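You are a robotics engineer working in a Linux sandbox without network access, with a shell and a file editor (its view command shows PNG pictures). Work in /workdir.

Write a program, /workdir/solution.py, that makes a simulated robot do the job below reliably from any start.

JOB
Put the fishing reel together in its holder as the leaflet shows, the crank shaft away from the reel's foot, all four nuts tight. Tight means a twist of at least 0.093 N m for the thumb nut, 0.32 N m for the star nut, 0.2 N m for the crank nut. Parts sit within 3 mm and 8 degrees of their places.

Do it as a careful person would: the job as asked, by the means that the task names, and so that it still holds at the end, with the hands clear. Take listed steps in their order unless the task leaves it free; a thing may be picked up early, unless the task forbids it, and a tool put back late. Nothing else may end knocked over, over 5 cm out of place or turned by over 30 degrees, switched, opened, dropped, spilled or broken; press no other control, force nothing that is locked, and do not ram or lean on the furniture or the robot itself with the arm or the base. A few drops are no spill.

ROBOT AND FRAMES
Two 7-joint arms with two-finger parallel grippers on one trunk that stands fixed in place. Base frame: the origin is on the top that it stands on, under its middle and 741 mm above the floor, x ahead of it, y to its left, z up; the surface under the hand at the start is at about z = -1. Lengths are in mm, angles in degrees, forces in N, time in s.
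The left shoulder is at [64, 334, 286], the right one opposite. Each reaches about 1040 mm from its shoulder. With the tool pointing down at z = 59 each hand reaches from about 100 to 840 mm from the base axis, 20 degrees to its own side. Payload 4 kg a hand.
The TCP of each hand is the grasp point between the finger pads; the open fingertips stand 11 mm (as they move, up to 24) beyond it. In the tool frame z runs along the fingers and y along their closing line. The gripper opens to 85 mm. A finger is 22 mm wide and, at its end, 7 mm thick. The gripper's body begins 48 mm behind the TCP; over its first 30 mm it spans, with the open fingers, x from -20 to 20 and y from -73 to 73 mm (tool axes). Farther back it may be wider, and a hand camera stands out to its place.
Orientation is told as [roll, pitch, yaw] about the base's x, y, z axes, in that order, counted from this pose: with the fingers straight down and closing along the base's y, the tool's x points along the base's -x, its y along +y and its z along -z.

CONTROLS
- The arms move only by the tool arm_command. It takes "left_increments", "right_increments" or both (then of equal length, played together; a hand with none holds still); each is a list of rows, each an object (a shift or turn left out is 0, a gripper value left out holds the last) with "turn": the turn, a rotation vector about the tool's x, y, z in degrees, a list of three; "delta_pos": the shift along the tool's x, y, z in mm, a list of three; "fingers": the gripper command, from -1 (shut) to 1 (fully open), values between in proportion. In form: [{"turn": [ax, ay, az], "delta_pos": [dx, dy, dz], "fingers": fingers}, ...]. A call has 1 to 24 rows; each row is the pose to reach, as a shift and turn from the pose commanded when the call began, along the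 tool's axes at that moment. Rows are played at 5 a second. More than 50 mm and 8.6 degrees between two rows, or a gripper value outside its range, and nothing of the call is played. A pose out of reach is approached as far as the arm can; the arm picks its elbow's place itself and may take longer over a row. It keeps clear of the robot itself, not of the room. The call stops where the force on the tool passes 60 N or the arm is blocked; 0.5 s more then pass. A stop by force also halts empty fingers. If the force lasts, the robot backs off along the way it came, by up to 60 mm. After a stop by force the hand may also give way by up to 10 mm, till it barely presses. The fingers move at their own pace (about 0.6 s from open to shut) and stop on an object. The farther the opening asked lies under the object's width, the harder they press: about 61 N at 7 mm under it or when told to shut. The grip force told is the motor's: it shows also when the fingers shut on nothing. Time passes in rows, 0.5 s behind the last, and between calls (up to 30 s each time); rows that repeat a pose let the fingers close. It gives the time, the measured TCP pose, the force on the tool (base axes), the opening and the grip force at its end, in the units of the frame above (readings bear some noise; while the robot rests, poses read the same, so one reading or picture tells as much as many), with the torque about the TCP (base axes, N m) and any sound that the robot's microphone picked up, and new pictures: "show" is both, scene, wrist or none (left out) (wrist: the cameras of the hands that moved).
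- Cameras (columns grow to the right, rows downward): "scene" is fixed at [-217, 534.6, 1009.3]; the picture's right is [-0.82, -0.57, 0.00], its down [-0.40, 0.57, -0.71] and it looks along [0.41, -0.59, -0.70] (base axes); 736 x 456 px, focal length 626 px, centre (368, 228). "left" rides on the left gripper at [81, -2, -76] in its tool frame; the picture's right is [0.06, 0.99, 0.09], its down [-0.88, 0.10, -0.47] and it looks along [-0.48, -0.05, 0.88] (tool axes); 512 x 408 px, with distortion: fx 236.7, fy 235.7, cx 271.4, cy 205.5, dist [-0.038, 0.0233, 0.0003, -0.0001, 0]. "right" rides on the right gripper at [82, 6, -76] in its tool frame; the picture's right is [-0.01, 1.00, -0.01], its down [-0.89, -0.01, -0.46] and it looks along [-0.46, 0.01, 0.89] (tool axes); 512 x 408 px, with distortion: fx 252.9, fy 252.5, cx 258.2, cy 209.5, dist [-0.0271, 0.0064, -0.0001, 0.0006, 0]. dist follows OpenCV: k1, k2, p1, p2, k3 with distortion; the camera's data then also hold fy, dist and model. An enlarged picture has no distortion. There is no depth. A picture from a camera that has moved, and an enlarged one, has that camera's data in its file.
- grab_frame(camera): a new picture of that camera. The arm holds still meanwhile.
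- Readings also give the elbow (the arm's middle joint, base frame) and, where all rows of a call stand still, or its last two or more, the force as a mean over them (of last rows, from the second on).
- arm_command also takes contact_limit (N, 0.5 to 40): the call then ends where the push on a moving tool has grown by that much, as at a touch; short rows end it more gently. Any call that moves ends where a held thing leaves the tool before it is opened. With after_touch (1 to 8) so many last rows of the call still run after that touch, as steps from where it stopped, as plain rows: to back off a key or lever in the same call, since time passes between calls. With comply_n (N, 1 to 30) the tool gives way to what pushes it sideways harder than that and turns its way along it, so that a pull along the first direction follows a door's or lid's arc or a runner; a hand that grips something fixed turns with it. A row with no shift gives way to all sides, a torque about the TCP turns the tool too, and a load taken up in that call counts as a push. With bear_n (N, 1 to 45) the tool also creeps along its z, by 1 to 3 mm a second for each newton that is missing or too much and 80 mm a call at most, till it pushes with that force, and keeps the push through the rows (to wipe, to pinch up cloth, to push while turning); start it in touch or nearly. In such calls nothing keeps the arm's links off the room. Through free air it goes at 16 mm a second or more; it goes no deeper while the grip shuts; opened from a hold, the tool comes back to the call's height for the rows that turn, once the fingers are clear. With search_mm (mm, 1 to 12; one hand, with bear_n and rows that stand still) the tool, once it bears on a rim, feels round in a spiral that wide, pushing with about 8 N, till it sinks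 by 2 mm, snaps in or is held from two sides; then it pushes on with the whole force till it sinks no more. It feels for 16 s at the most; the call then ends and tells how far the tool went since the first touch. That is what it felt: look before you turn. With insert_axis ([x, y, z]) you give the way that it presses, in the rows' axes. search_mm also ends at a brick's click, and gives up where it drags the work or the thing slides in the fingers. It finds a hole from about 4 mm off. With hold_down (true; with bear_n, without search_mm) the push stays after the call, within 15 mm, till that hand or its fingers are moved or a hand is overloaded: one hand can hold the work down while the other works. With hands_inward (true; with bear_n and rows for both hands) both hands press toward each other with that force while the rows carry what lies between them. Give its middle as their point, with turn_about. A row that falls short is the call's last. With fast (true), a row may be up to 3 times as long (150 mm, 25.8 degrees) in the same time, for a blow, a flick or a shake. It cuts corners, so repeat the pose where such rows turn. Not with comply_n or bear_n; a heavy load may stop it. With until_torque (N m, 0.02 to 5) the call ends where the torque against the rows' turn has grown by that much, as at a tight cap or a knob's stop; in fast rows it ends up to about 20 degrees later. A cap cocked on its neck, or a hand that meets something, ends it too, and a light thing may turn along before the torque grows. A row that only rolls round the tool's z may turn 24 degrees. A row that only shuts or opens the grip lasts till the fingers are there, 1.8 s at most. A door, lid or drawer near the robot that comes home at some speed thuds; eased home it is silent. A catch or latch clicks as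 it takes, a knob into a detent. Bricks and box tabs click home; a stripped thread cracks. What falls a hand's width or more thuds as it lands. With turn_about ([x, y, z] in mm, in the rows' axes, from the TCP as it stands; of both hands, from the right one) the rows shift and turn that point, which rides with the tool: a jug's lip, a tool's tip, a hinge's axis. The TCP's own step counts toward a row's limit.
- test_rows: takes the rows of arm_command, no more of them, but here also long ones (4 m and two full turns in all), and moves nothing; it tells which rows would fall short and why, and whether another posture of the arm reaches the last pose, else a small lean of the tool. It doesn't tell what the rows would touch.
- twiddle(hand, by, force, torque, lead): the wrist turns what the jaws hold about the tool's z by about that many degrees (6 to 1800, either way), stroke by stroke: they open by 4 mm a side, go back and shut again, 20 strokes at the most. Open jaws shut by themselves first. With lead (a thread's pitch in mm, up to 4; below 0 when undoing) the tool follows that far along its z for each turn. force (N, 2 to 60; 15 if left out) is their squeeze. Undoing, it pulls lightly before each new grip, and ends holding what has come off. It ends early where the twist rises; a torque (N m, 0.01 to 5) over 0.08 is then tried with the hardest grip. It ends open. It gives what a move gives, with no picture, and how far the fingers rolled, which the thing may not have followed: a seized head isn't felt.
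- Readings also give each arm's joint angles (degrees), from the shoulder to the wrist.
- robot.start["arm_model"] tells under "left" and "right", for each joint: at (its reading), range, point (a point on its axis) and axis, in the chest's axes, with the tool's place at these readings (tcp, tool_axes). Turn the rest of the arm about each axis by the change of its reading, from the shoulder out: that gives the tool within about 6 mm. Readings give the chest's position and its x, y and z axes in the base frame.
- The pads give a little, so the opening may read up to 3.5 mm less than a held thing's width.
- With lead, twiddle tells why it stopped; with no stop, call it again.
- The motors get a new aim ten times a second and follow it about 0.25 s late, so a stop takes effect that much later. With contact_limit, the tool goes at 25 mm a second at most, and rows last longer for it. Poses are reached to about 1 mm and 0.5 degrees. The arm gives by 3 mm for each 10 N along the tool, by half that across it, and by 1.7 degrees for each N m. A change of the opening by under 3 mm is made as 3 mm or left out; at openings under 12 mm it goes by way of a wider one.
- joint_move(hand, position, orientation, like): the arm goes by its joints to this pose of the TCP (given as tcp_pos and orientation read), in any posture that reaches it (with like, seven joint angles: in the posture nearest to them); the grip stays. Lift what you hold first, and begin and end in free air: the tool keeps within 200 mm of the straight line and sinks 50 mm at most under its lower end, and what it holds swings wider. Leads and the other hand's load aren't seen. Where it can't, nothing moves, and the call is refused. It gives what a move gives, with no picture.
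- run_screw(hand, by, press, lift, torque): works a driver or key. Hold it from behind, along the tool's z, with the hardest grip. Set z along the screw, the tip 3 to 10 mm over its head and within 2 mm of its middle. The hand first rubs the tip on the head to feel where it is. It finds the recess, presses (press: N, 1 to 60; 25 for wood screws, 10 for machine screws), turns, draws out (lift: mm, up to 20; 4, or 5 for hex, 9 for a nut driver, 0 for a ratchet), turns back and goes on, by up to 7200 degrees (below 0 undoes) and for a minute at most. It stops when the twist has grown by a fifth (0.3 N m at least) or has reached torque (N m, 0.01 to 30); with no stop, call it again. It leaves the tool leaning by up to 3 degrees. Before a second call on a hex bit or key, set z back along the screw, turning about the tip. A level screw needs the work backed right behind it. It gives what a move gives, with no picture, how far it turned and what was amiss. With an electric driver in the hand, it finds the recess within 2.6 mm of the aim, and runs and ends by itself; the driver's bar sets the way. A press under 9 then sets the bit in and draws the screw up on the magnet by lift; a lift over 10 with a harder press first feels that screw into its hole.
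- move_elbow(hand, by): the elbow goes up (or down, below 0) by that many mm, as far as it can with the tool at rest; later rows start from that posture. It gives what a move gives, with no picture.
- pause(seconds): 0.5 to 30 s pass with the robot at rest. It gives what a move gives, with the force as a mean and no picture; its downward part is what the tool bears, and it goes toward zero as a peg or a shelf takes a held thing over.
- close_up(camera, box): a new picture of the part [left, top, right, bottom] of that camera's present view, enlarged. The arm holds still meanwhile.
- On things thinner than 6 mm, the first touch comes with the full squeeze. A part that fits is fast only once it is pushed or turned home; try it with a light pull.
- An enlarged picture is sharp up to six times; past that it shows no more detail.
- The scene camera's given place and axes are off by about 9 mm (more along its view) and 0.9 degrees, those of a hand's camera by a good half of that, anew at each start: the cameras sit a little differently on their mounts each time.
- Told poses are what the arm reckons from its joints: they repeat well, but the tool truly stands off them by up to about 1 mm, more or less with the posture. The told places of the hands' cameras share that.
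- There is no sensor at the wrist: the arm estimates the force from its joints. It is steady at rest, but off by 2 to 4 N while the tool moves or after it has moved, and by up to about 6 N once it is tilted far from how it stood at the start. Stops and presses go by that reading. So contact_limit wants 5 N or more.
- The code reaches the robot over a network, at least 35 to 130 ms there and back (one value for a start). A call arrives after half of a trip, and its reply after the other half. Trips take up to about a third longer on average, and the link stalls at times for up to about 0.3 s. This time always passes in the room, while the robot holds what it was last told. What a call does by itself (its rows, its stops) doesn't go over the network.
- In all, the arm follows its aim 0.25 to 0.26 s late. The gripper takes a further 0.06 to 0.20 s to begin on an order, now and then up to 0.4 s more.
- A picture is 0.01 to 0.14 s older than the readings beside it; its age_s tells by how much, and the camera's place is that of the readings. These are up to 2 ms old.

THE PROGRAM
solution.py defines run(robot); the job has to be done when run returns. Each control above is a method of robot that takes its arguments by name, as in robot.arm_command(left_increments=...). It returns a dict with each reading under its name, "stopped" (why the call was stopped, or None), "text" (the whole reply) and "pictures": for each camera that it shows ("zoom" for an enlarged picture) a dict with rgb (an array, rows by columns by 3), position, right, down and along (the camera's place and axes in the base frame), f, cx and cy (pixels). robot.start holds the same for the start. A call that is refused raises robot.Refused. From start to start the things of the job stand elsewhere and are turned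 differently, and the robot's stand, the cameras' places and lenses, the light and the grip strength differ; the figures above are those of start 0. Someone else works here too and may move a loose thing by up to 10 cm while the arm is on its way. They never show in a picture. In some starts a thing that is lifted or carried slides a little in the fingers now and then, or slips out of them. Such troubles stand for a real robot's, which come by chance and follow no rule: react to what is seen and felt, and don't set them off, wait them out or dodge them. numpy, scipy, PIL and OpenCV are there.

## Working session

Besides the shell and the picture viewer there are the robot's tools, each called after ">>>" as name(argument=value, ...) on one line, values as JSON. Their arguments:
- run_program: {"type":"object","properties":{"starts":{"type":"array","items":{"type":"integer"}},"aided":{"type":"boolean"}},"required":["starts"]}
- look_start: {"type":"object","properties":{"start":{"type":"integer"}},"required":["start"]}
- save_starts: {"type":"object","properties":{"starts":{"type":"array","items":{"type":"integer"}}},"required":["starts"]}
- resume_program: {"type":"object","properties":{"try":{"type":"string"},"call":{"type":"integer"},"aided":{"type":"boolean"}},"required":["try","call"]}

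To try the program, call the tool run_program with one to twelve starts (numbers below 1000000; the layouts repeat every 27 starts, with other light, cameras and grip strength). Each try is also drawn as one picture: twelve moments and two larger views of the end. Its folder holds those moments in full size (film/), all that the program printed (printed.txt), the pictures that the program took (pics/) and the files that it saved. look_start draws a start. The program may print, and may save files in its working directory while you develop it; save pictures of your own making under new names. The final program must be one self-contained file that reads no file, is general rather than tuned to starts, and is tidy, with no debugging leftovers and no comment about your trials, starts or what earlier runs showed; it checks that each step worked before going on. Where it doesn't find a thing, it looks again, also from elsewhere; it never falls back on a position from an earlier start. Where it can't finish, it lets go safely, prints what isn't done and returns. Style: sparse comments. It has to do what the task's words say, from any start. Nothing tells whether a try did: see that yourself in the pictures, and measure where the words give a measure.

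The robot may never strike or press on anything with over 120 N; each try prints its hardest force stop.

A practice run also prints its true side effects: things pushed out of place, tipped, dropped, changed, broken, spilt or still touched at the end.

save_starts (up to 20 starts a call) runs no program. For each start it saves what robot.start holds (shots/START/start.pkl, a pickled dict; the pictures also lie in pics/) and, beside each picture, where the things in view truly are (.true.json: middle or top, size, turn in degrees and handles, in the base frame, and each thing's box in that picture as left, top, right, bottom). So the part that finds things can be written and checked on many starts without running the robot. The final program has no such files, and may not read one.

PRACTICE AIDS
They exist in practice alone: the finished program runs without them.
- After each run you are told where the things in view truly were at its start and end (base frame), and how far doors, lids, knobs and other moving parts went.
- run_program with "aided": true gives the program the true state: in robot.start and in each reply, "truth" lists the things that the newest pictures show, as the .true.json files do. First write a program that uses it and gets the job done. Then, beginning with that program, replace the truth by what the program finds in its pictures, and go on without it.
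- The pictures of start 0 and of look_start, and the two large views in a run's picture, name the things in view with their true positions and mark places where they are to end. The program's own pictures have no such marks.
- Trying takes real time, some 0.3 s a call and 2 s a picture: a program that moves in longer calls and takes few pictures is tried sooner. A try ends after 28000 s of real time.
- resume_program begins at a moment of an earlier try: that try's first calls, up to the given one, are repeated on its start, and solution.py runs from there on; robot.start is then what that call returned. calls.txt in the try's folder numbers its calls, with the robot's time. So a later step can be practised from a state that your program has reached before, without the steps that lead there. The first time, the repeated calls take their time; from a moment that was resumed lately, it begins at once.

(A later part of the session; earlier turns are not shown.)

```bash
cd /workdir; cat src/g_finding.py
```

```text
from f_bench import *  #DEV


# ---------------------------------------------------------------- finding things

CELL = 50
FAINT, LIKELY, FAIR, SURE = 0.16, 0.25, 0.35, 0.42


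def matches(views, shapes, poses, reach, step):
    """The scores and poses, best first, at which the shapes agree with the views within reach of any of the poses."""
    shifts = lattice(reach, step)
    scores = np.array([np.mean([agreement(view, shape, T, shifts, step) for view in views for shape in shapes], axis=0)
                       for T in poses])
    while scores.max() > -1:
        i, j = np.unravel_index(scores.argmax(), scores.shape)
        yield float(scores[i, j]), pose(shifts[j]) @ poses[i]
        scores[:, norm(shifts - shifts[j], axis=1) < 2.5 * step] = -1


def best_match(views, shapes, poses, reach, step):
    return next(matches(views, shapes, poses, reach, step))


def refine(views, shapes, T, spread, reaches, about=(0, 0, 0)):
    def moved(x):
        return nudge(T @ pose(about), x) @ inv(pose(about))

    pairs = list(product(views, shapes))
    return moved(fit(pairs, lambda x: len(pairs) * [moved(x)], spread, reaches)[0])


def spun(kind, T, period, step):
    """T turned about the vertical through the part's middle, in turns that move its rim by step."""
    period = 360 if 10 < slant(T) < 170 else period
    count = max(1, round(np.radians(period) * kind.extent / step))
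    middle = pose(apply(T, kind.middle))
    return [middle @ rz(period * k / count) @ inv(middle) @ T for k in range(count)]


def tinted(view, kind, T, shifts):
    uv = view.project(apply(T, kind.spots) + shifts[:, None])
    return sample(view.colours[kind.colour].view(np.uint8), uv).mean(1) > 0.45


def settle(views, kind, T, rise, lean):
    """The part as the views show it, given roughly where it is."""
    step = max(kind.step / 3.5, 2 * views[0].scale(T[:3, 3]), kind.extent / 40)
    if kind.sketch is not kind.shape:
        count = round(np.radians(kind.period) * kind.radius / step)
        _, T = best_match(views, [kind.shape], [T @ rz(kind.period * k / count) for k in range(count)], 3, step)
    T = refine(views, [kind.shape], T, (3, 3, rise, lean, lean, 5), (1.5 * kind.step, 1.5 * step, 0.7), kind.middle)
    scores = []
    for view in views:
        own = refine([view], [kind.shape], T, (1, 1, 0.3, 0.1, 0.1, 0.1), (1.5, 0.7)) if views[1:] else T
        scores.append(likeness(view, kind.shape, own) * (1 if tinted(view, kind, own, np.zeros((1, 3)))[0] else 0.7))
    return Thing(kind, T, float(np.mean(scores)))


def evidence(views, thing):
    """Rates one pose of a part against others: the more edges it explains, and the steadier it lies, the better."""
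    edges = sum(len(thing.shape.edges(thing.local(view.eye), 1)[0]) for view in views)
    return thing.score * edges ** 0.3 * (1 + 0.15 * thing.kind.rests_at(slant(thing.T)))


def locate(views, kind, T, reach, spin=True, rise=1, lean=0.3):
    """The part as the views show it, sought within reach of T: turned any way round if it may spin,
    about rise above or below, and tipped by about lean."""
    toward = unit(sum(view.eye - T[:3, 3] for view in views))
    poses = [pose(d * toward) @ P for P in (spun(kind, T, kind.sketch_period, 2 * kind.step) if spin else [T])
             for d in ((-8, 0, 8, 16) if rise > 4 else (0,))]
    if lean > 2:
        _, level = best_match(views, [kind.sketch], poses, reach, kind.step)
        poses = [nudge(level @ pose(kind.middle), np.r_[0, 0, 0, angle * heading(way)]) @ pose(-kind.middle)
                 for angle in (12, 25, 38) for way in range(0, 360, 30)]
        poses = [pose((apply(level - P, kind.shape.skin))[:, 2].max() * toward) @ P for P in poses]
    peaks = list(islice(matches(views, [kind.sketch], poses, reach, kind.step), 3))
    thing = max((settle(views, kind, P, rise, lean) for score, P in peaks if score > peaks[0][0] - 0.1), key=scoring)
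    if kind.mirror:
        sunk = (kind.bottom(thing.T) - kind.bottom(thing.T @ kind.reversal)) * (rise < 4)
        turned = settle(views, kind, pose(sunk * toward / toward[2]) @ thing.T @ kind.reversal, rise, lean)
        if thing.score > LIKELY: log('    twin', kind.name, slant(thing.T), thing.score, evidence(views, turned) / evidence(views, thing), truly(kind, thing.T))  #LOG
        thing = turned if evidence(views, turned) > 1.06 * evidence(views, thing) else thing
    thing.T = kind.aligned(thing.T, T)
    return thing


def suspects(view, kind, rest, cell, ground):
    """The best score and pose for such a part within a cell of the bench."""
    shifts = lattice(CELL / 2, kind.step)
    shifts[:, 2] = ground(cell + shifts) - cell[2]
    T = pose(cell) @ kind.resting(rx(rest))
    shifts, best = shifts[view.shows(apply(T, kind.middle) + 2 * Z + shifts)], (0, None)
    for P in spun(kind, T, kind.sketch_period, 2.5 * kind.step) if len(shifts) else ():
        likely = shifts[tinted(view, kind, P, shifts)]
        if len(likely):
            scores = agreement(view, kind.sketch, P, likely, kind.step, 60, screened=False)
            if scores.max() > best[0]:
                best = scores.max(), pose(likely[scores.argmax()]) @ P
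    return best


def busy(view, cell):
    uv = view.project(cell + 10 * Z + lattice(0.7 * CELL, 1.5))
    return np.percentile(norm(sample(view.directions(2), uv / 2), axis=1), 99) > 0.55


def overlap(a, b):
    return {a.kind, b.kind} != {BLOCK, SPOOL} and a.sunk_in([b]) + b.sunk_in([a]) > 0


def large_first(kinds):
    return sorted(set(kinds), key=lambda kind: (kind is not SPOOL, -kind.radius))


class Finder(Bench):
    def __init__(self, robot, wanted):
        super().__init__(robot)
        self.wanted, self.overviews, self.stands, self.decoys = wanted, [], [], []

    def cells(self):
        points = lattice(600, CELL) + (self.frame[:3, 3] * FLAT if self.reel else [300, 0, 0]) + self.table * Z
        if not self.leaflet:
            return points[(points[:, 0] > 0) & (points[:, 0] < 500)]
        return points[abs(self.leaflet.local(points)[:, 1] + 380) < 320]

    def overview(self, arm):
        view, cells = arm.enlarge(), self.cells()
        view.screens += self.trunk + self.other(arm).links()
        cells = cells[view.shows(cells)]
        if len(cells) > 12:
            view.grey = arm.grey = np.median(sample(view.smooth, view.project(cells)), axis=0)
        self.overviews = self.overviews[:30] + [view]
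        return view

    def sight_frame(self, arm):
        """Blue things in the arm's view, rated by how well they pass for the frame on its square holder."""
        wide, shapes = self.overview(arm), [DISH, HOLDER.shape]
        _, _, stats, middles = cv2.connectedComponentsWithStats(wide.colours["blue"].astype(np.uint8))
        for i in 1 + np.argsort(-stats[1:, 4])[:3]:
            spot = wide.on_level(middles[i], self.table + BOARD + 12) - 12 * Z
            if stats[i, 4] > 150 and norm(spot) < 900:
                view = arm.look(spot + 20 * Z, 130)
                _, T = best_match([view], shapes, [pose(spot) @ rz(a) for a in range(0, 90, 5)], 32, 4)
                T = refine([view], shapes, T, (8, 8, 10, 0.7, 0.7, 4), (7, 4, 2))
                score, T = best_match([view], shapes, [T], 0, 2.5)
                log('  frame?', arm.name, spot, score, _)  #LOG
                yield score, T

    def find_frame(self):
        sightings = []
        for arm in self.arms:
            arm.line(up(390 - arm.aim[2, 3]) @ arm.aim, 30, OPEN, rest=True)
            sightings += self.sight_frame(arm)
        for arm in self.arms:
            T = arm.placed([np.clip(arm.coordinates(arm.aim)[0], -20, 20), 270, 400, 0, 0, 0, 0])
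            arm.reach(T, arm.posture(T))
        for (azimuth, yaw), arm in product(((-25, 125), (-25, -125), (30, -125), (30, 125)), self.arms):
            if len(self.overviews) > 3 and max((score for score, _ in sightings), default=0) > 0.45:
                break
            self.travel(arm, arm.placed([arm.side * azimuth, 260, 390, 0, 0, 0, arm.side * yaw]))
            sightings += self.sight_frame(arm)
        score, T = max(sightings, key=first, default=(0, None))
        if score < 0.32:
            raise Trouble("the reel frame was not found")
        self.frame = pose(T[:3, 3] * FLAT + (self.table + BOARD) * Z) @ rz(bearing(T[:, 0]))
        self.reel, self.holder = [Thing(FRAME, np.eye(4))], Thing(HOLDER, self.frame)

    def find_leaflet(self):
        views = self.overviews + [View(self.robot.grab_frame(camera="scene")["pictures"]["scene"])]
        around = [self.frame @ rz(a) @ pose((0, 330, -BOARD)) for a in range(0, 360, 3)]
        _, T = best_match(views, [LEAFLET.shape], around, 128, 8)
        log('  leaflet', _, six(T))  #LOG
        self.leaflet = Thing(LEAFLET, T)
        self.measure_leaflet()

    def measure_leaflet(self):
        T = up(self.table - self.leaflet.T[2, 3]) @ self.leaflet.T
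        self.leaflet.T = refine(self.overviews, [LEAFLET.shape], T, (10, 10, 0.1, 0.01, 0.01, 3), (12, 8, 5))

    def calibrate(self, arm):
        """Measures the frame and how the camera sits on the hand, from pictures all round and a touch."""
        centre, views = self.frame[:3, 3], []
        middle = arm.coordinates(tool(centre + 140 * Z, 0))
        turn = 1 if arm.coordinates(arm.aim)[6] > 0 else -1
        for out, rise, yaw in ((0, 80, 130), (0, 0, 130), (0, 0, 45), (0, 0, -45), (0, 0, -130), (55, 0, -80), (-55, 0, -80)):
            c = np.r_[middle[0], min(middle[1], 640) + out, middle[2] + rise, 0, 0, 0, turn * yaw]
            c[2] += max(0, 230 - c[1])
            self.send(arm, arm.placed(c), OPEN)
            views.append(arm.look(centre + 30 * Z, 95))
            self.overview(arm)
            self.cruise = 0

        def placing(x):
            error = inv(pose(x[6:9], x[9:]))
            return [view.T @ error @ inv(view.told) @ nudge(self.frame, x) for view in views]

        def pixels(poses):
            return np.ravel([view.project(apply(T, 15 * Z)) for view, T in zip(views, poses)])

        spread = np.array([10, 10, 0.5, 0.1, 0.1, 3, 6, 6, 8, 0.6, 0.6, 0.6])
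        seen = pixels(best_match([view], [DISH], [self.frame], 45, 3)[1] for view in views)
        x = least_squares(lambda x: np.r_[(pixels(placing(x)) - seen) / 3, x / spread], 0 * spread,
                          loss="soft_l1", x_scale=spread).x
        x, _ = fit([(view, DISH) for view in views], placing, spread, (8, 5, 3, 2), x)
        scores = [sum(agreement(view, FRAME.shape, T @ rz(yaw), np.zeros((1, 3)), 3, 400)[0]
                      for view, T in zip(views[::2], placing(x)[::2])) for yaw in range(0, 360, 3)]
        self.frame = self.frame @ rz(3 * np.argmax(scores))
        x, quality = fit([(view, FRAME.shape) for view in views], placing, spread, (4, 2, 1, 1), x)
        log('  calibrated', arm.name, x, quality)  #LOG
        if quality < 0.45:
            raise Trouble("the reel frame could not be measured")
        arm.correction, self.frame = pose(x[6:9], x[9:]), nudge(self.frame, x)
        self.touch_rod(arm)
        self.cruise = LOOKOUT - 25
        for view in views + self.overviews:
            view.T = view.told @ view.arm.correction
        level = pose(self.frame[:3, 3]) @ rz(bearing(self.frame[:, 0]))
        _, T = best_match(views[::2], [HOLDER.shape], [level @ rz(a) for a in range(-44, 45, 2)], 3, 3)
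        self.holder.T = refine(views, [HOLDER.shape], T, (3, 3, 0.01, 0.01, 0.01, 2), (4, 2))
        self.table = self.frame[2, 3] - BOARD

    def touch_rod(self, arm):
        """Pictures leave open how high the cameras sit; a fingertip laid on a rod's end settles that."""
        yaw = bearing(-arm.aim[:, 0])
        rods = [tool(apply(self.frame, (*at, FRAME.height)), yaw) @ pose((0, 3, -tip(0))) for at in (ROD_A, ROD_B)]
        T = min(rods, key=arm.strain)
        if arm.strain(up(30) @ T) > 0.97 or arm.strain(T) > 0.97:
            return
        self.travel(arm, up(30) @ T, 0)
        if arm.feel(up(-14) @ T, 2) and arm.rise(4) and arm.feel(up(-8) @ arm.aim, 0.7):
            error = arm.T[2, 3] - T[2, 3]
            log('  touch', arm.name, error, arm.width, arm.force)  #LOG
            self.frame = up(error) @ self.frame
            for each in self.arms:
                each.correction = inv(each.mount) @ up(-error) @ each.mount @ each.correction
        arm.rise(30)

    def lookouts(self, cells, height=LOOKOUT):
        """Poses high over the bench, each with the cells that its camera would show well."""
        obstacles, bodies = self.obstacles(), [body for body in self.bodies(self.loose + self.reel) if body is not self.holder]
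        for arm, azimuth, radius, yaw in product(self.arms, range(-140, 141, 20), (220, 360, 500), range(-100, 101, 50)):
            T = arm.placed([azimuth, radius, self.table + height, 0, 0, 0, yaw])
            if arm.side * azimuth >= -80 and gaps(arm.balls([T], OPEN), obstacles).min() > 40:
                eye, uv = arm.camera(T)[:3, 3], arm.pixels(T, cells)
                shown = ((uv > 22) & (uv < np.array(arm.lens["rgb"].shape[1::-1]) - 22)).all(1)
                shown &= unit(eye - cells)[:, 2] > 0.72
                shown[shown] = in_sight(eye, cells[shown] + 10 * Z, bodies + [Body(finger_shape(OPEN), T)])
                yield arm, T, shown

    def ground(self, points, without=()):
        """The height at which a part would rest at each point."""
        heights = [np.full(len(points), self.table)]
        for body in self.bodies(without):
            flat = isinstance(body, Thing) and body.kind in (HOLDER, BLOCK, FRAME, PLATE, COVER) and slant(body.T) < 5
            if flat and norm(points - body.centre, axis=1).min() < 170:
                heights.append(body.T[2, 3] + body.shape.top(body.local(points)))
        return np.max(heights, axis=0)

    def note(self, thing):
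        """Keeps a sighting, unless the same spot or all parts of its kind are better accounted for."""
        def worth(t):
            return t.score + min(t.kind.extent, 50) / 400

        rivals = [t for t in self.loose if overlap(t, thing)]
        if thing.score > LIKELY and all(worth(t) < worth(thing) for t in rivals):
            self.loose = [t for t in self.loose if t not in rivals] + [thing]
            spare = self.known(thing.kind)[self.wanted.count(thing.kind):]
            self.loose = [t for t in self.loose if t not in spare]

    def known(self, kind):
        return sorted((t for t in self.loose if t.kind is kind), key=scoring, reverse=True)

    def missing(self, kind):
        return self.wanted.count(kind) - sum(t.score > SURE for t in self.known(kind))

    def recognise(self, views, kind, T, reach):
        """The part within reach of T; it is taken as turned, raised or tipped only if that fits clearly better."""
        thing = Thing(kind, T, 0)
        for good, better, freedom in ((1, 0, (False, 1, 0.3)), (0.6, 0.05, (True, 1, 0.3)),
                                      (0.55, 0.08, (True, 6, 0.3)), (SURE, 0.13, (True, 3, 8))):
            if thing.score < good:
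                other = locate(views, kind, T, reach, *freedom)
                possible = kind.bottom(other.T) > self.table - 4 and other.sunk_in(self.bodies(self.loose)) < 0.2
                if possible and other.score > thing.score + better:
                    thing = other
        return thing

    def examine(self, arm, kind, T, reach, without=()):
        view = self.look(arm, apply(T, kind.middle), kind.extent + reach + 2, without)
        return self.recognise([view], kind, T, reach), view

    def identify(self, views, kind, place):
        """The part near this place, in whichever way it lies."""
        spot = pose(place * FLAT + self.ground(place[None])[0] * Z)
        things = [self.recognise(views, kind, spot @ kind.resting(rx(rest)), 14) for rest in (0, *kind.rests)]
        log('   poses', *[np.array([slant(t.T), t.score, evidence(views, t)]) for t in things])  #LOG
        return max(things, key=lambda thing: evidence(views, thing))

    def study(self, thing):
        """Looks at a part from three sides, to learn how it lies and whether it is that part at all."""
        def merit(lookout):
            arm, T, shown = lookout
            ray = arm.camera(T)[:3, 3] - place
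            apart = min([norm(unit(ray) - unit(view.eye - place)) for view in views] + [0.7])
            return 5 * shown[0] + 2 * apart - norm(ray) / 600 - norm(change(arm.aim, T)) / 900

        self.loose.remove(thing)
        kind, place, views = thing.kind, thing.middle, []
        lookouts = [lookout for height in (230, LOOKOUT) for lookout in self.lookouts(place[None], height)]
        for _ in range(6):
            if len(views) < 3:
                arm, T, _ = lookouts.pop(np.argmax([merit(lookout) for lookout in lookouts]))
                with suppress(Trouble):
                    self.send(arm, T, OPEN)
                    views.append(self.look(arm, place, kind.extent + 20, [t for t in self.loose if t.score < SURE]))
        seen = self.identify(views, kind, place) if views else thing
        seen.certain = True
        log('  studied', kind.name, slant(thing.T), thing.score, '->', slant(seen.T), seen.score, seen.middle, truly(kind, seen.T)); [snap('study%d' % i + kind.name, v, [(seen.shape, seen.T)]) for i, v in enumerate(views)]  #LOG
        self.note(seen)
        if seen.score < SURE:
            self.decoys.append(thing)

    def scan(self, arm, cells, sought):
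        """Searches these cells from where the arm stands, for each (kind, rest) that is still missing."""
        wide, uv = self.overview(arm), arm.pixels(arm.T, cells + 10 * Z)
        middles = np.array([*product((0.195, 0.5, 0.805), repeat=2)]) * arm.lens["rgb"].shape[1::-1]
        nearest = norm(uv[:, None] - middles, axis=2).argmin(1)
        tiles = {i: arm.enlarge(*middles[i], 80) for i in set(nearest)}
        cells = [(cell, tiles[i]) for cell, i in zip(cells, nearest) if busy(tiles[i], cell)]
        for kind, rest in sought:
            if self.missing(kind) <= 0:
                continue
            screens = self.bodies([t for t in self.loose if t.score < SURE]) + self.other(arm).links() + self.decoys
            for view in [wide, *tiles.values()]:
                view.screens[1:] = screens
            found = [suspects(wide if kind.radius > 25 else tile, kind, rest, cell, self.ground) for cell, tile in cells]
            tried = []
            for _, T in sorted((f for f in found if f[0] > 0.2), key=lambda f: -f[0]):
                doubtful = [t for t in self.loose if t.score < SURE]
                taken = any(overlap(t, Thing(kind, T)) for t in self.loose + tried if t not in doubtful)
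                if not taken and self.missing(kind) > 0 and len(tried) < 2 + 2 * self.wanted.count(kind):
                    tried.append(Thing(kind, T))
                    thing, view = self.examine(arm, kind, T, 7, doubtful)
                    if thing.score > LIKELY: log('    suspect', kind.name, rest, _, thing.score, thing.middle)  #LOG
                    if not any(overlap(decoy, thing) for decoy in self.decoys):
                        self.note(thing)
        wide.screens[1:] = self.trunk + self.other(arm).links()

    def search(self, sought, stands, near=None, least=0):
        """Looks over the bench, or round one place, from fresh lookouts till nothing sought is missing."""
        cells = self.cells()
        centre, reach = (self.frame[:3, 3], 420) if near is None else (near, 110)
        weights = np.exp(-(norm((cells - centre) * FLAT, axis=1) / reach) ** 2)
        cells, weights = cells[weights > 0.07], weights[weights > 0.07]
        lookouts = list(self.lookouts(cells))
        for count in range(stands):
            if count >= least and all(self.missing(kind) <= 0 for kind, _ in sought):
                break

            def gain(lookout):
                arm, T, shown = lookout
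                used = sum(norm(arm.camera(T)[:3, 3] - eye) < 90 for eye in self.stands[-8:])
                return weights[shown].sum() * 0.6 ** used * np.exp(-norm(change(arm.aim, T)) / 3000)

            arm, T, shown = max(lookouts, key=gain)
            self.stands.append(arm.camera(T)[:3, 3])
            log('  stand', arm.name, arm.coordinates(T), shown.sum(), [k.name for k, r in sought if not r and self.missing(k) > 0])  #LOG
            try:
                self.send(arm, T, OPEN)
            except Trouble:
                continue
            self.scan(arm, cells[shown], sought)
            weights[shown] *= 0.12

    def find_cartons(self):
        """The cartons beside the leaflet: footprints that look brown from all sides, taken as tall."""
        grid = np.mgrid[-850:850:8, -300:200:8, 4:5]
        points = apply(self.leaflet.T, grid.reshape(3, -1).T)
        votes = np.zeros(len(points))
        for view in self.overviews:
            mask = cv2.morphologyEx(view.colours["brown"].view(np.uint8), cv2.MORPH_CLOSE, np.ones((7, 7)))
            mask = ndimage.binary_fill_holes(mask).view(np.uint8)
            seen, seen_above = (view.shows(p) & in_sight(view.eye, p, [self.leaflet]) for p in (points, points + 65 * Z))
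            brown, brown_above = (sample(mask, view.project(p)) > 0 for p in (points, points + 65 * Z))
            votes += seen * ((brown & (brown_above | ~seen_above)) - 0.55)
        filled = (votes > 0) & (self.ground(points) < self.table + 5)
        labels, count = ndimage.label(ndimage.binary_opening(filled.reshape(grid.shape[1:3]), np.ones((3, 3))))
        feet = [points[labels.ravel() == i + 1] for i in range(count)]
        self.cartons = [Body(Shape().prism(foot[ConvexHull(foot[:, :2]).vertices, :2], -20, 305), up(self.table))
                        for foot in feet if len(foot) > 70 and self.leaflet.local(foot)[:, 1].max() > -50]

    def survey(self):
        self.find_frame()
        self.find_leaflet()
        for arm in self.arms:
            self.calibrate(arm)
        self.measure_leaflet()
        self.search([(kind, 0) for kind in large_first(self.wanted)] + [(SPOOL, 22), (PILLAR, 90), (BLOCK, 0)], 6, least=3)
        for thing in self.loose:
            thing.certain = thing.score > SURE and slant(thing.T) < 5
        self.find_cartons()
        self.cruise = 80
        log('surveyed', six(self.frame), *[(t.kind.name, round(t.score, 2), t.middle.round().tolist()) for t in self.loose])  #LOG

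    def find(self, kind, near=None):
        """The known parts of this kind, after a search where need be: first round the place where one was lost."""
        for place, stands in [(near, 3), (near, 2)] * (near is not None) + [(None, 6), (None, 6), (None, 0)]:
            for thing in self.known(kind):
                if not thing.certain and thing in self.loose:
                    self.study(thing)
            if self.missing(kind) <= 0 or place is None and any(thing.score > FAIR for thing in self.known(kind)):
                break
            self.search([(kind, rest) for rest in (0, *kind.rests)], stands, place)
        self.decoys = []
        return self.known(kind)

    def review(self, place):
        """Looks again for the parts round a place, any of which may have been moved."""
        things = [thing for thing in self.loose if norm(thing.middle - place) < 140]
        for thing in things:
            thing.score, thing.certain = LIKELY, False
        kinds = large_first(thing.kind for thing in things)
        self.search([(kind, 0) for kind in kinds] + [(kind, rest) for kind in kinds for rest in kind.rests], 3, place)
```

```bash
cd /workdir; cat src/h_grasps.py src/i_handling.py
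```

```text
from g_finding import *  #DEV


# ---------------------------------------------------------------- choosing a grasp

LEANS = (0, 12, -12, 22, -22, 33, -33, 45, -45, 56, -56)
BLOCKED = 100


@lru_cache(maxsize=2048)
def pad_place(kind, hold, spin, tilt, upward, later, aside):
    """Where the fingertips' end goes, so that the pads hold as much of the part as they can (or, with aside,
    hold it near one of their edges) and stay off the bench, now and when the part is tipped by later.
    The axes are the part's, turned by spin."""
    ends = lattice(24, 0.8, b=Z) + hold.middle[2, 3] * Z
    across, sideways, along = ry(tilt)[:3, :3].T
    axis = np.linspace(hold.z0, hold.z1, 24)[:, None] * Z - ends[:, None]
    worth = np.sqrt(np.minimum(12.5 - abs(axis @ across), 15 - abs(axis @ along - 15)).clip(0)).sum(1)
    ends, worth = ends[worth > 6], worth[worth > 6]
    own = pose((*hold.axle, 0)) @ rz(spin)
    skin = apply(inv(own), kind.shape.skin)
    for vertical, wanted, weight in ((np.array(upward), 1.6, 1e3), (ry(later)[2, :3], 1.6, 0.17)):
        lowest = ends @ vertical - 11 * abs(across @ vertical) - (hold.width / 2 + 12) * abs(vertical[1])
        worth *= (1 - weight * ((skin @ vertical).min() + wanted - lowest).clip(0)).clip(0)
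    for x, side, z in product((-11, 0, 11), (-1, 1), (0, 12)):
        rim = ends + x * across + side * (hold.width / 2 + 3) * sideways + z * along
        worth *= kind.shape.distance(apply(own, rim)) > 1.8
    bias = np.exp(aside * ends @ np.cross(sideways, upward) / 10)
    return ends[np.argmax(worth * bias)] if worth.max() > 1 else None


class Grasp:
    """A way to hold a part: spun about its axis and tilted about the fingers' closing line. It serves
    to fit the part, turned like seat, or without a seat to put it down tipped by later; toll is the cost of that."""

    def __init__(self, arm, thing, hold, spin, toll, seat=None, tilt=0, later=0, aside=0):
        self.arm, self.thing, self.hold, self.spin, self.toll, self.seat = arm, thing, hold, spin, toll, seat
        self.tilt, self.later, self.aside = tilt, later, aside
        self.opening, self.cost = hold.width + 14, np.inf
        upward = (thing.T @ rz(spin))[2, :3]
        if abs(tilt) < 10 and not aside and hold is thing.kind.holds[0] and upward[2] > 0.999:
            end = hold.lowest(tilt) * Z
        else:
            end = pad_place(thing.kind, hold, round(spin) % (thing.kind.period or 1), round(tilt),
                            tuple(upward.round(2)), round(later), round(aside, 1))
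        self.possible = end is not None
        if self.possible:
            self.tool = pose((*hold.axle, 0)) @ rz(spin) @ tool(end, 0, tilt) @ up(-tip(hold.width))

    def poses(self, T):
        """The tool at the part, just clear of it and well back from it."""
        at = T @ self.tool
        nearest = apply(inv(self.tool), self.thing.shape.skin)[:, 2].min()
        over = at @ up(max(nearest - tip(self.opening) - 7, -40))
        return [at, over, over @ up(-60)]

    def laid(self):
        """The part as it is put down, with its middle over the origin."""
        return self.thing.kind.resting(ry(self.later) @ rz(-self.spin))


class Planner(Finder):
    def __init__(self, robot, wanted):
        super().__init__(robot, wanted)
        self.failed, self.margin, self.able, self.moves = [], MARGIN, self.arms, 0

    def awkwardness(self, arm, poses, width, bodies):
        """A cost for working at these poses, from the joints' ends and the nearness of other things."""
        strain = max(map(arm.strain, poses))
        if strain > 0.97:
            return np.inf
        balls = arm.balls(poses, width, margin=self.margin)
        if (balls[:, 2] - 1.2 * balls[:, 3]).min() < self.table - 1.5:
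            return np.inf
        clear = gaps(balls, bodies + [Body(SHOULDER, pose(self.other(arm).shoulder))], 30)
        changes = [change(T, poses[0]) for a, T in self.failed if a is arm]
        repeats = sum(1.5 + 2.5 * (norm(x) < 25) for x in changes if norm(x[:3]) < 25)
        cost = 8 * np.exp(-clear[clear < 30] / 5).sum() + 3 * max(2 - clear.min(), 0) + 2 * strain ** 4 + repeats
        behind_mast = arm.side * bearing(arm.wrist(poses[0])) < -100
        return cost + 20 * behind_mast + BLOCKED * (clear.min() < 0.3)

    def rate(self, grasp):
        if not grasp.possible:
            return np.inf
        arm, thing, narrow = grasp.arm, grasp.thing, grasp.hold.width + 7
        poses, bodies = grasp.poses(thing.T), self.obstacles([thing])
        cost = self.awkwardness(arm, poses, grasp.opening, bodies)
        if 2 < cost < 3 * BLOCKED:
            cost, grasp.opening = min((cost, grasp.opening), (1 + self.awkwardness(arm, poses, narrow, bodies), narrow))
        if cost > 2 * BLOCKED or gaps(arm.balls(poses[:2], narrow), [thing])[0] < 0:
            return np.inf
        hidden = not in_sight(arm.camera(poses[1])[:3, 3], thing.middle[None], bodies)[0]
        parked = arm.T[2, 3] > LOOKOUT + 20
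        cost += (180 - slant(poses[0])) / 20 + abs(arm.coordinates(poses[0])[6]) / 300
        return cost + grasp.toll + 2 * abs(grasp.aside) + 2 * hidden + 0.4 * parked

    def ranked(self, grasps, limit=BLOCKED):
        for grasp in grasps:
            grasp.cost = self.rate(grasp)
        return sorted((grasp for grasp in grasps if grasp.cost < limit), key=attrgetter("cost"))

    def eased(self, g):
        """The least awkward of many slight changes to a grasp."""
        spinning = 6 * (len(g.hold.spins) > 6)
        for spin, tilt, aside in np.random.default_rng(0).normal(size=(90, 3)) * [spinning, 2.5, 0.7]:
            varied = Grasp(g.arm, g.thing, g.hold, g.spin + spin, g.toll, None, g.tilt + tilt, g.later,
                           np.clip(g.aside + aside, -4, 4))
            g = (self.ranked([varied], g.cost) or [g])[0]
        return g

    def working_pose(self, step, yaw, height, tilt=0):
        hold = step.kind.holds[0]
        end = np.add((*step.at, height), (*hold.axle, hold.lowest(tilt)))
        return self.frame @ tool(end, yaw, tilt) @ up(-tip(hold.width))

    def mounting_cost(self, arm, step, yaw, tilt=0):
        """The cost of fitting the part with the camera facing along yaw, in the frame's axes."""
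        poses = [self.working_pose(step, yaw, height, tilt) for height in (step.seat, self.reel_top + 15)]
        cost = self.awkwardness(arm, poses, step.opening, self.obstacles(self.reel if step.twist else ()))
        top = apply(self.frame, [(*step.at, step.seat + step.kind.height)])
        eye = arm.camera(poses[0])[:3, 3]
        hidden = not in_sight(eye, top + 12 * unit(eye - top), self.bodies())[0]
        turn = arm.coordinates(poses[0])[6]
        return cost + 1.5 * hidden + (abs(turn - STROKE) / 30 if step.twist else abs(turn) / 300)

    def direct(self, thing, step):
        """Grasps that also serve for fitting the part, each with the seat that suits it."""
        hold, period = thing.kind.holds[0], (not step.twist and thing.kind.period) or 15
        for tilts in ((0,), (-9, 0, 9)):
            costs = {(arm, tilt, k): self.mounting_cost(arm, step, 15 * k, tilt)
                     for arm, tilt, k in product(self.arms, tilts, range(24))}
            least = min(costs.values())
            if least < 20 or step.twist:
                break
        self.able = {arm for (arm, _, _), cost in costs.items() if cost <= least + 4}
        grasps, yaws = [], step.yaw + np.arange(0, 359, period)
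        for arm, tilt, spin in product(self.arms, tilts, hold.spins):
            cost, yaw = min((costs[arm, tilt, round((yaw + spin) / 15) % 24], yaw) for yaw in yaws)
            grasps.append(Grasp(arm, thing, hold, spin, cost - min(20, least), rz(yaw), tilt))
        return self.ranked(grasps) if slant(thing.T) < 40 else []

    def righting(self, thing, asides=(0,)):
        """Grasps by which the part can be put down again, the cheaper the nearer to upright that leaves it."""
        kind, grasps, tipped = thing.kind, [], slant(thing.T)
        for hold in kind.holds:
            level = bearing(thing.T[2]) + np.array([0, 180])
            spins = level if 4 < tipped < 176 and len(hold.spins) > 6 else hold.spins
            for spin, lean in product(spins, LEANS):
                upward = (thing.T @ rz(spin))[2, :3]
                now = bearing([upward[2], -upward[0]])
                stages = [(sign * angle, 4 * rank) for rank, angle in enumerate(kind.stages) for sign in {1, -1 if rank else 1}
                          if angle < tipped - 15 or not rank]
                for later, cost in stages + [(now, 12 + 8 * self.moves)] * int(tipped > 40):
                    tilt = wrap(lean - now)
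                    if abs(upward[1]) < 0.4 and abs(wrap(later + tilt)) < 67:
                        cost += abs(wrap(later + tilt)) / 20 + 2 * (hold is not kind.holds[0])
                        grasps += [Grasp(arm, thing, hold, spin, cost, None, tilt, later, aside)
                                   for arm, aside in product(self.arms, asides)]
        return grasps

    def open_spots(self, radius, without=()):
        """Bare places on the bench near the reel, with a cost for each, the handiest first."""
        centre = self.frame[:3, 3] * FLAT + self.table * Z
        spots = centre + lattice(480, 20)
        spots = spots[(norm(spots, axis=1) > 170) & (abs(self.leaflet.local(spots)[:, :2] + (0, 350)) < (520, 180)).all(1)]
        room = np.min([body.shape.distance(body.local(spots + 8 * Z)) for body in self.obstacles(without)], axis=0) - radius
        reach = np.min([abs(norm((spots - arm.shoulder)[:, :2], axis=1) - 500) for arm in self.able], axis=0)
        cost = norm(spots - centre, axis=1) / 100 + np.interp(reach, (100, 160, 175), (0, 1, 15)) + 6 * np.exp(-room / 25)
        patches = spots[:, None] + lattice(radius + 15, (radius + 15) / 4)
        bare = np.zeros(len(spots), bool)
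        for view in self.overviews:
            uv = view.project(patches)
            bare |= (view.inside(uv) & sample(view.colours["grey"].view(np.uint8), uv)).mean(1) > 0.97
        chosen = []
        for cost, spot in sorted(zip((cost + 5 * ~bare)[room > 20], spots[room > 20]), key=first):
            if all(norm(spot - other) > 35 for _, other in chosen):
                chosen.append((cost, spot))
        return chosen[:90]

    def resting_places(self, grasp, held, spots, count=1):
        """The best costs and poses at which to put down a part that the hand holds like this."""
        thing, places, bodies = grasp.thing, [], self.obstacles([grasp.thing])
        for (cost, spot), yaw in product(spots, range(0, 360, 30)):
            cost += 8 * (abs(abs(grasp.later) - slant(thing.T)) < 5 and norm(spot - thing.middle) < 70)
            limit = places[-1][0] if len(places) == count else BLOCKED
            if cost + 1 < limit:
                place = pose(spot) @ rz(yaw) @ grasp.laid()
                poses = [up(height) @ place @ inv(held) for height in (5, 45, 100)]
                cost += self.awkwardness(grasp.arm, poses, grasp.hold.width + 20, bodies)
                if cost < limit:
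                    places = sorted(places + [(cost, place)], key=first)[:count]
        return places

    def resting_place(self, grasp, held):
        """Where to put the part down; one that will still lie is put where it is easy to right."""
        def in_all(option):
            following = self.ranked([g for g in self.righting(Thing(kind, option[1])) if g.toll < 12])
            return option[0] + (following[0].cost if following else BLOCKED)

        kind, lying = grasp.thing.kind, abs(grasp.later) > 80
        spots = self.open_spots(kind.extent if grasp.later else kind.radius)
        places = self.resting_places(grasp, held, spots[::3], 90)[::3] if lying else []
        places += self.resting_places(grasp, held, spots)
        if not places:
            raise Trouble("no room to put down the " + kind.name)
        return min(places, key=in_all if lying else first)[1]

    def relay(self, thing):
        """The best grasp for moving the part to a handier place or pose."""
        kind, best, tried = thing.kind, None, set()
        ends = [thing.T] + [thing.T @ kind.reversal] * int(kind.reversible and slant(thing.T) > 60)
        spots = self.open_spots(kind.extent if slant(thing.T) > 40 else kind.radius, [thing])
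        self.loose.remove(thing)
        grasps = [grasp for T in ends for grasp in self.righting(Thing(kind, T), (0, 1, -1))]
        for grasp in self.ranked(grasps, 2 * BLOCKED):
            sort = grasp.arm, grasp.hold, round(grasp.tilt / 6), round(grasp.later / 6)
            if sort not in tried and len(tried) < 12 and (not best or grasp.cost + 2 < best.cost):
                tried.add(sort)
                grasp = self.eased(grasp) if grasp.cost > grasp.toll + 7 else grasp
                if grasp.cost < BLOCKED:
                    places = self.resting_places(grasp, inv(grasp.tool), spots)
                    grasp.cost += places[0][0] + 8 * (abs(grasp.later) > 80) if places else BLOCKED
                best = grasp if grasp.cost < (best.cost if best else BLOCKED) else best
        self.loose.append(thing)
        if best:
            thing.T, best.thing = best.thing.T, thing
        return [best] if best else []

    def clearing(self, thing):
        """A grasp for moving the neighbour that most keeps the hand from the part."""
        others = [t for t in self.loose if t is not thing and t.kind.holds]
        self.loose = [t for t in self.loose if t not in others]
        wished = self.relay(thing)
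        self.loose += others
        for grasp in wished:
            clear = gaps(grasp.arm.balls(grasp.poses(thing.T), grasp.opening), others)
            for gap, other in sorted(zip(clear, others), key=first):
                grasps = self.relay(other) if gap < 3 else []
                if grasps:
                    return grasps
        return []

    def plan(self, step):
        """A grasp for fitting the part or, failing that, for first moving it or a neighbour that is in the way."""
        def price(grasp):
            stacked = slant(grasp.thing.T) < 5 and grasp.thing.T[2, 3] > self.table + 8
            return grasp.cost - 3 * stacked + (3 + 4 * self.moves) * (grasp.seat is None)

        things = self.known(step.kind)
        things = [t for t in things if t.score > SURE] or things[:1]
        for self.margin in (MARGIN, MARGIN / 4):
            grasps = [grasp for thing in things for grasp in self.direct(thing, step)]
            if min(map(price, grasps), default=np.inf) > 9:
                grasps += [grasp for thing in things for grasp in self.relay(thing)]
            grasps = grasps or self.clearing(things[0])
            if grasps:
                return min(grasps, key=price)
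        raise Trouble("the %s cannot be gripped where it is" % step.kind.name)
from h_grasps import *  #DEV


# ---------------------------------------------------------------- taking and putting down

class Handler(Planner):
    def approach(self, grasp):
        """Goes over the part and looks at it and its neighbours; None if it is not quite where it was."""
        arm, thing = grasp.arm, grasp.thing
        self.send(arm, grasp.poses(thing.T)[2], max(grasp.opening, 45))
        seen, view = self.examine(arm, thing.kind, thing.T, 14, [thing])
        moved = norm(change(grasp.poses(thing.T)[0], grasp.poses(seen.T)[0]))
        log('  hover', seen.score, change(thing.T, seen.T)); snap('hover' + thing.kind.name, view, [(seen.shape, seen.T)])  #LOG
        if seen.score < LIKELY:
            self.loose.remove(thing)
            self.find(thing.kind, thing.middle)
            return None
        if slant(inv(thing.T) @ seen.T) > 15:
            self.failed.append((arm, grasp.poses(thing.T)[0]))
            thing.T, thing.certain = seen.T, False
            return None
        thing.T, thing.score = seen.T, max(seen.score, thing.score)
        others = [t for t in self.loose if t is not thing]
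        for other, gap in zip(others, gaps(arm.balls(grasp.poses(thing.T)[:1], grasp.opening), others)):
            if gap < 12:
                again, _ = self.examine(arm, other.kind, other.T, 8, [other])
                other.T = again.T if again.score > SURE else other.T
        return view if moved < 12 and self.rate(grasp) < grasp.cost + 2 else None

    def pinpoint(self, thing, views):
        """The part's pose from close views and from what it rests on."""
        kind = thing.kind
        lean = 0.3 if kind.rests_at(slant(thing.T)) else 4
        T = refine(views, [kind.shape], thing.T, (2, 2, 1.5, lean, lean, 4), (3, 1.5, 0.7), kind.middle)
        skin = apply(T, kind.shape.skin)
        gap = (skin[:, 2] - self.ground(skin, [thing])).min()
        log('  gap', gap)  #LOG
        T = up(-0.7 * gap * (abs(gap) < 3)) @ T
        return refine(views, [kind.shape], T, (2, 2, 0.02, lean, lean, 4), (1.5, 0.7, 0.5), kind.middle)

    def pick(self, grasp, first_view):
        arm, thing, kind = grasp.arm, grasp.thing, grasp.thing.kind
        if not arm.line(grasp.poses(thing.T)[1], width=grasp.opening, rest=True, contact_limit=12):
            raise Trouble("the hand did not get to the " + kind.name)
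        view = self.look(arm, thing.middle, kind.extent + 5, [thing])
        T = self.pinpoint(thing, [first_view, view])
        log('  over', likeness(view, kind.shape, T), change(thing.T, T), 'z', T[2, 3] - self.table, truly(kind, T)); snap('over' + kind.name, view, [(kind.shape, T)])  #LOG
        if likeness(view, kind.shape, T) < FAINT:
            raise Trouble("the %s has moved" % kind.name)
        thing.T = T
        at, over, _ = grasp.poses(T)
        arm.line(over @ up(3), 4, rest=True)
        if arm.feel(at, 3):
            if (inv(at) @ arm.T)[2, 3] < -2.5:
                raise Trouble("the fingers met something beside the " + kind.name)
            arm.rise(1)
        arm.grip(0)
        arm.grip(0)
        if not -4 < arm.width - grasp.hold.width < 3.5:
            raise Trouble("the fingers missed the " + kind.name)
        self.loose.remove(thing)
        arm.load, arm.load_seen, arm.grasp = Thing(kind, inv(arm.T) @ T), None, grasp
        self.measure_load(arm)

    def measure_load(self, arm):
        """Follows the part in the fingers by how its picture has changed since it was taken."""
        kind, pinched = arm.load.kind, arm.grasp.hold.middle
        if not arm.holds():
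            raise Trouble("the %s slipped out" % kind.name)
        view = self.look(arm, apply(arm.T, arm.load.middle), kind.extent + 7)

        def moved(H, x):
            return nudge(H @ pinched, np.array(x)) @ inv(pinched)

        def fitted(H, spread, reaches):
            H = moved(H, fit([(view, kind.shape)], lambda x: [view.tool @ moved(H, x)], spread, reaches)[0])
            return Thing(kind, H, likeness(view, kind.shape, view.tool @ H))

        free, last = (1.5, 0.4, 2, 0.7, 2, 2), arm.load_seen
        if not last:
            before = arm.load.T  #LOG
            arm.load = fitted(arm.load.T, (0.4, 1, 0.1, 1, 0.5, 3), (2, 1, 0.5))
            arm.load_seen = fitted(arm.load.T, free, (1, 0.5, 0.5))
            log('  gripped', arm.width, arm.load.score, change(before @ pinched, arm.load.T @ pinched), 'bias', change(arm.load.T @ pinched, arm.load_seen.T @ pinched), 'at', (arm.load.T @ pinched)[:3, 3]); snap('grip' + kind.name, view, [(kind.shape, view.tool @ arm.load.T)])  #LOG
            return
        seen, usual = fitted(last.T, free, (1, 0.5)), arm.load.score
        if seen.score < 0.8 * usual:
            tries = [fitted(moved(last.T, (x, 0, z, 0, turn, 0)), (2, 0.4, 3, 1, 6, 4), (3, 2, 1, 0.5))
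                     for x, z, turn in product((-3, 0, 3), (-3, 0, 3, 7), (-10, 0, 10))]
            seen = max([seen] + [t for t in tries if t.score > seen.score + 0.1], key=scoring)
        log('  in hand', arm.width, seen.score, change(last.T @ pinched, seen.T @ pinched), truly(kind, view.tool @ arm.load.T))  #LOG
        if seen.score < 0.7 * usual or norm(change(last.T @ pinched, seen.T @ pinched)) > 1.5: log('  SLID', kind.name, seen.score, usual, change(last.T @ pinched, seen.T @ pinched)); snap('slid' + kind.name, view, [(kind.shape, view.tool @ seen.T)])  #LOG
        if seen.score > 0.6 * usual and norm(change(last.T @ pinched, seen.T @ pinched) * [2, 2, 2, 1, 1, 1]) > 1.2:
            arm.load.T, arm.load_seen = seen.T @ inv(last.T) @ arm.load.T, seen

    def withdraw(self, arm):
        """Lifts the hand, and what it holds, straight up out of the reel."""
        local = apply(inv(self.frame), arm.balls([arm.aim], arm.width, arm.load)[:, :3])
        depth = self.reel_top + 10 - local[norm(local[:, :2], axis=1) < 62, 2].min(initial=np.inf)
        if depth > 2 and not arm.rise(depth):
            raise Trouble("the hand is caught in the reel")

    def release(self, arm, opening):
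        arm.load = None
        arm.grip(opening)

    def set_down(self, arm):
        grasp, kind = arm.grasp, arm.load.kind
        place = self.resting_place(grasp, arm.load.T)
        self.failed.append((arm, place @ inv(arm.load.T)))
        self.send(arm, up(25) @ place @ inv(arm.load.T))
        self.failed.pop()
        self.measure_load(arm)
        T = place @ inv(arm.load.T)
        if not arm.feel(up(5) @ T, 4):
            arm.feel(up(-8) @ T, 1)
        log('  set down', six(inv(place) @ arm.T @ arm.load.T), place[:3, 3], grasp.later)  #LOG
        thing = Thing(kind, pose((arm.T @ arm.load.T - place)[:3, 3] * FLAT) @ place, SURE + 0.01)
        self.release(arm, grasp.hold.width + 20)
        arm.rise(45)
        if grasp.later or kind is SPOOL:
            self.find(kind, thing.middle)
        else:
            thing.certain = True
            self.loose.append(thing)

    def fetch(self, step):
        """Takes a part for this step in a grasp that serves for fitting it."""
        self.moves = 0
        for _ in range(10):
            if not self.find(step.kind):
                raise Trouble("no %s was found" % step.kind.name)
            grasp = self.plan(step)
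            arm, thing = grasp.arm, grasp.thing
            log(' plan', arm.name, thing.kind.name, thing.middle, 'slant', slant(thing.T), 'spin', grasp.spin, 'tilt', grasp.tilt, 'later', grasp.later, 'open', grasp.opening, 'cost', grasp.cost, 'relay' if grasp.seat is None else '')  #LOG
            try:
                view = self.approach(grasp)
                if not view:
                    continue
                self.pick(grasp, view)
            except Trouble as trouble:
                print("Trying anew: %s." % trouble)
                log('  TROUBLE', trouble)  #LOG
                at, _, back = grasp.poses(thing.T)
                self.failed.append((arm, at))
                if norm(change(arm.T, at)[:3]) < 100:
                    self.release(arm, grasp.opening)
                    arm.line(back, rest=True)
                self.review(thing.middle)
                continue
            if not arm.rise(22):
                raise Trouble("the %s did not come up" % thing.kind.name)
            if grasp.seat is not None:
                return arm
            self.set_down(arm)
            self.moves += 1
        raise Trouble("the %s could not be picked up" % step.kind.name)

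    def recover(self, arm):
        """Puts down what the hand still holds, or looks for what it has lost."""
        if not arm.load:
            return
        kind = arm.load.kind
        try:
            arm.grip(0)
            if arm.holds():
                self.withdraw(arm)
                return self.set_down(arm)
        except Trouble as trouble:
            print("Letting go: %s." % trouble)
            log('  TROUBLE in recovery', trouble)  #LOG
            if arm.holds():
                arm.feel(up(self.table - arm.aim[2, 3]) @ arm.aim, 4)
        last = apply(arm.T, arm.load.middle)
        self.release(arm, arm.grasp.hold.width + 8)
        self.withdraw(arm)
        self.find(kind, last)
```

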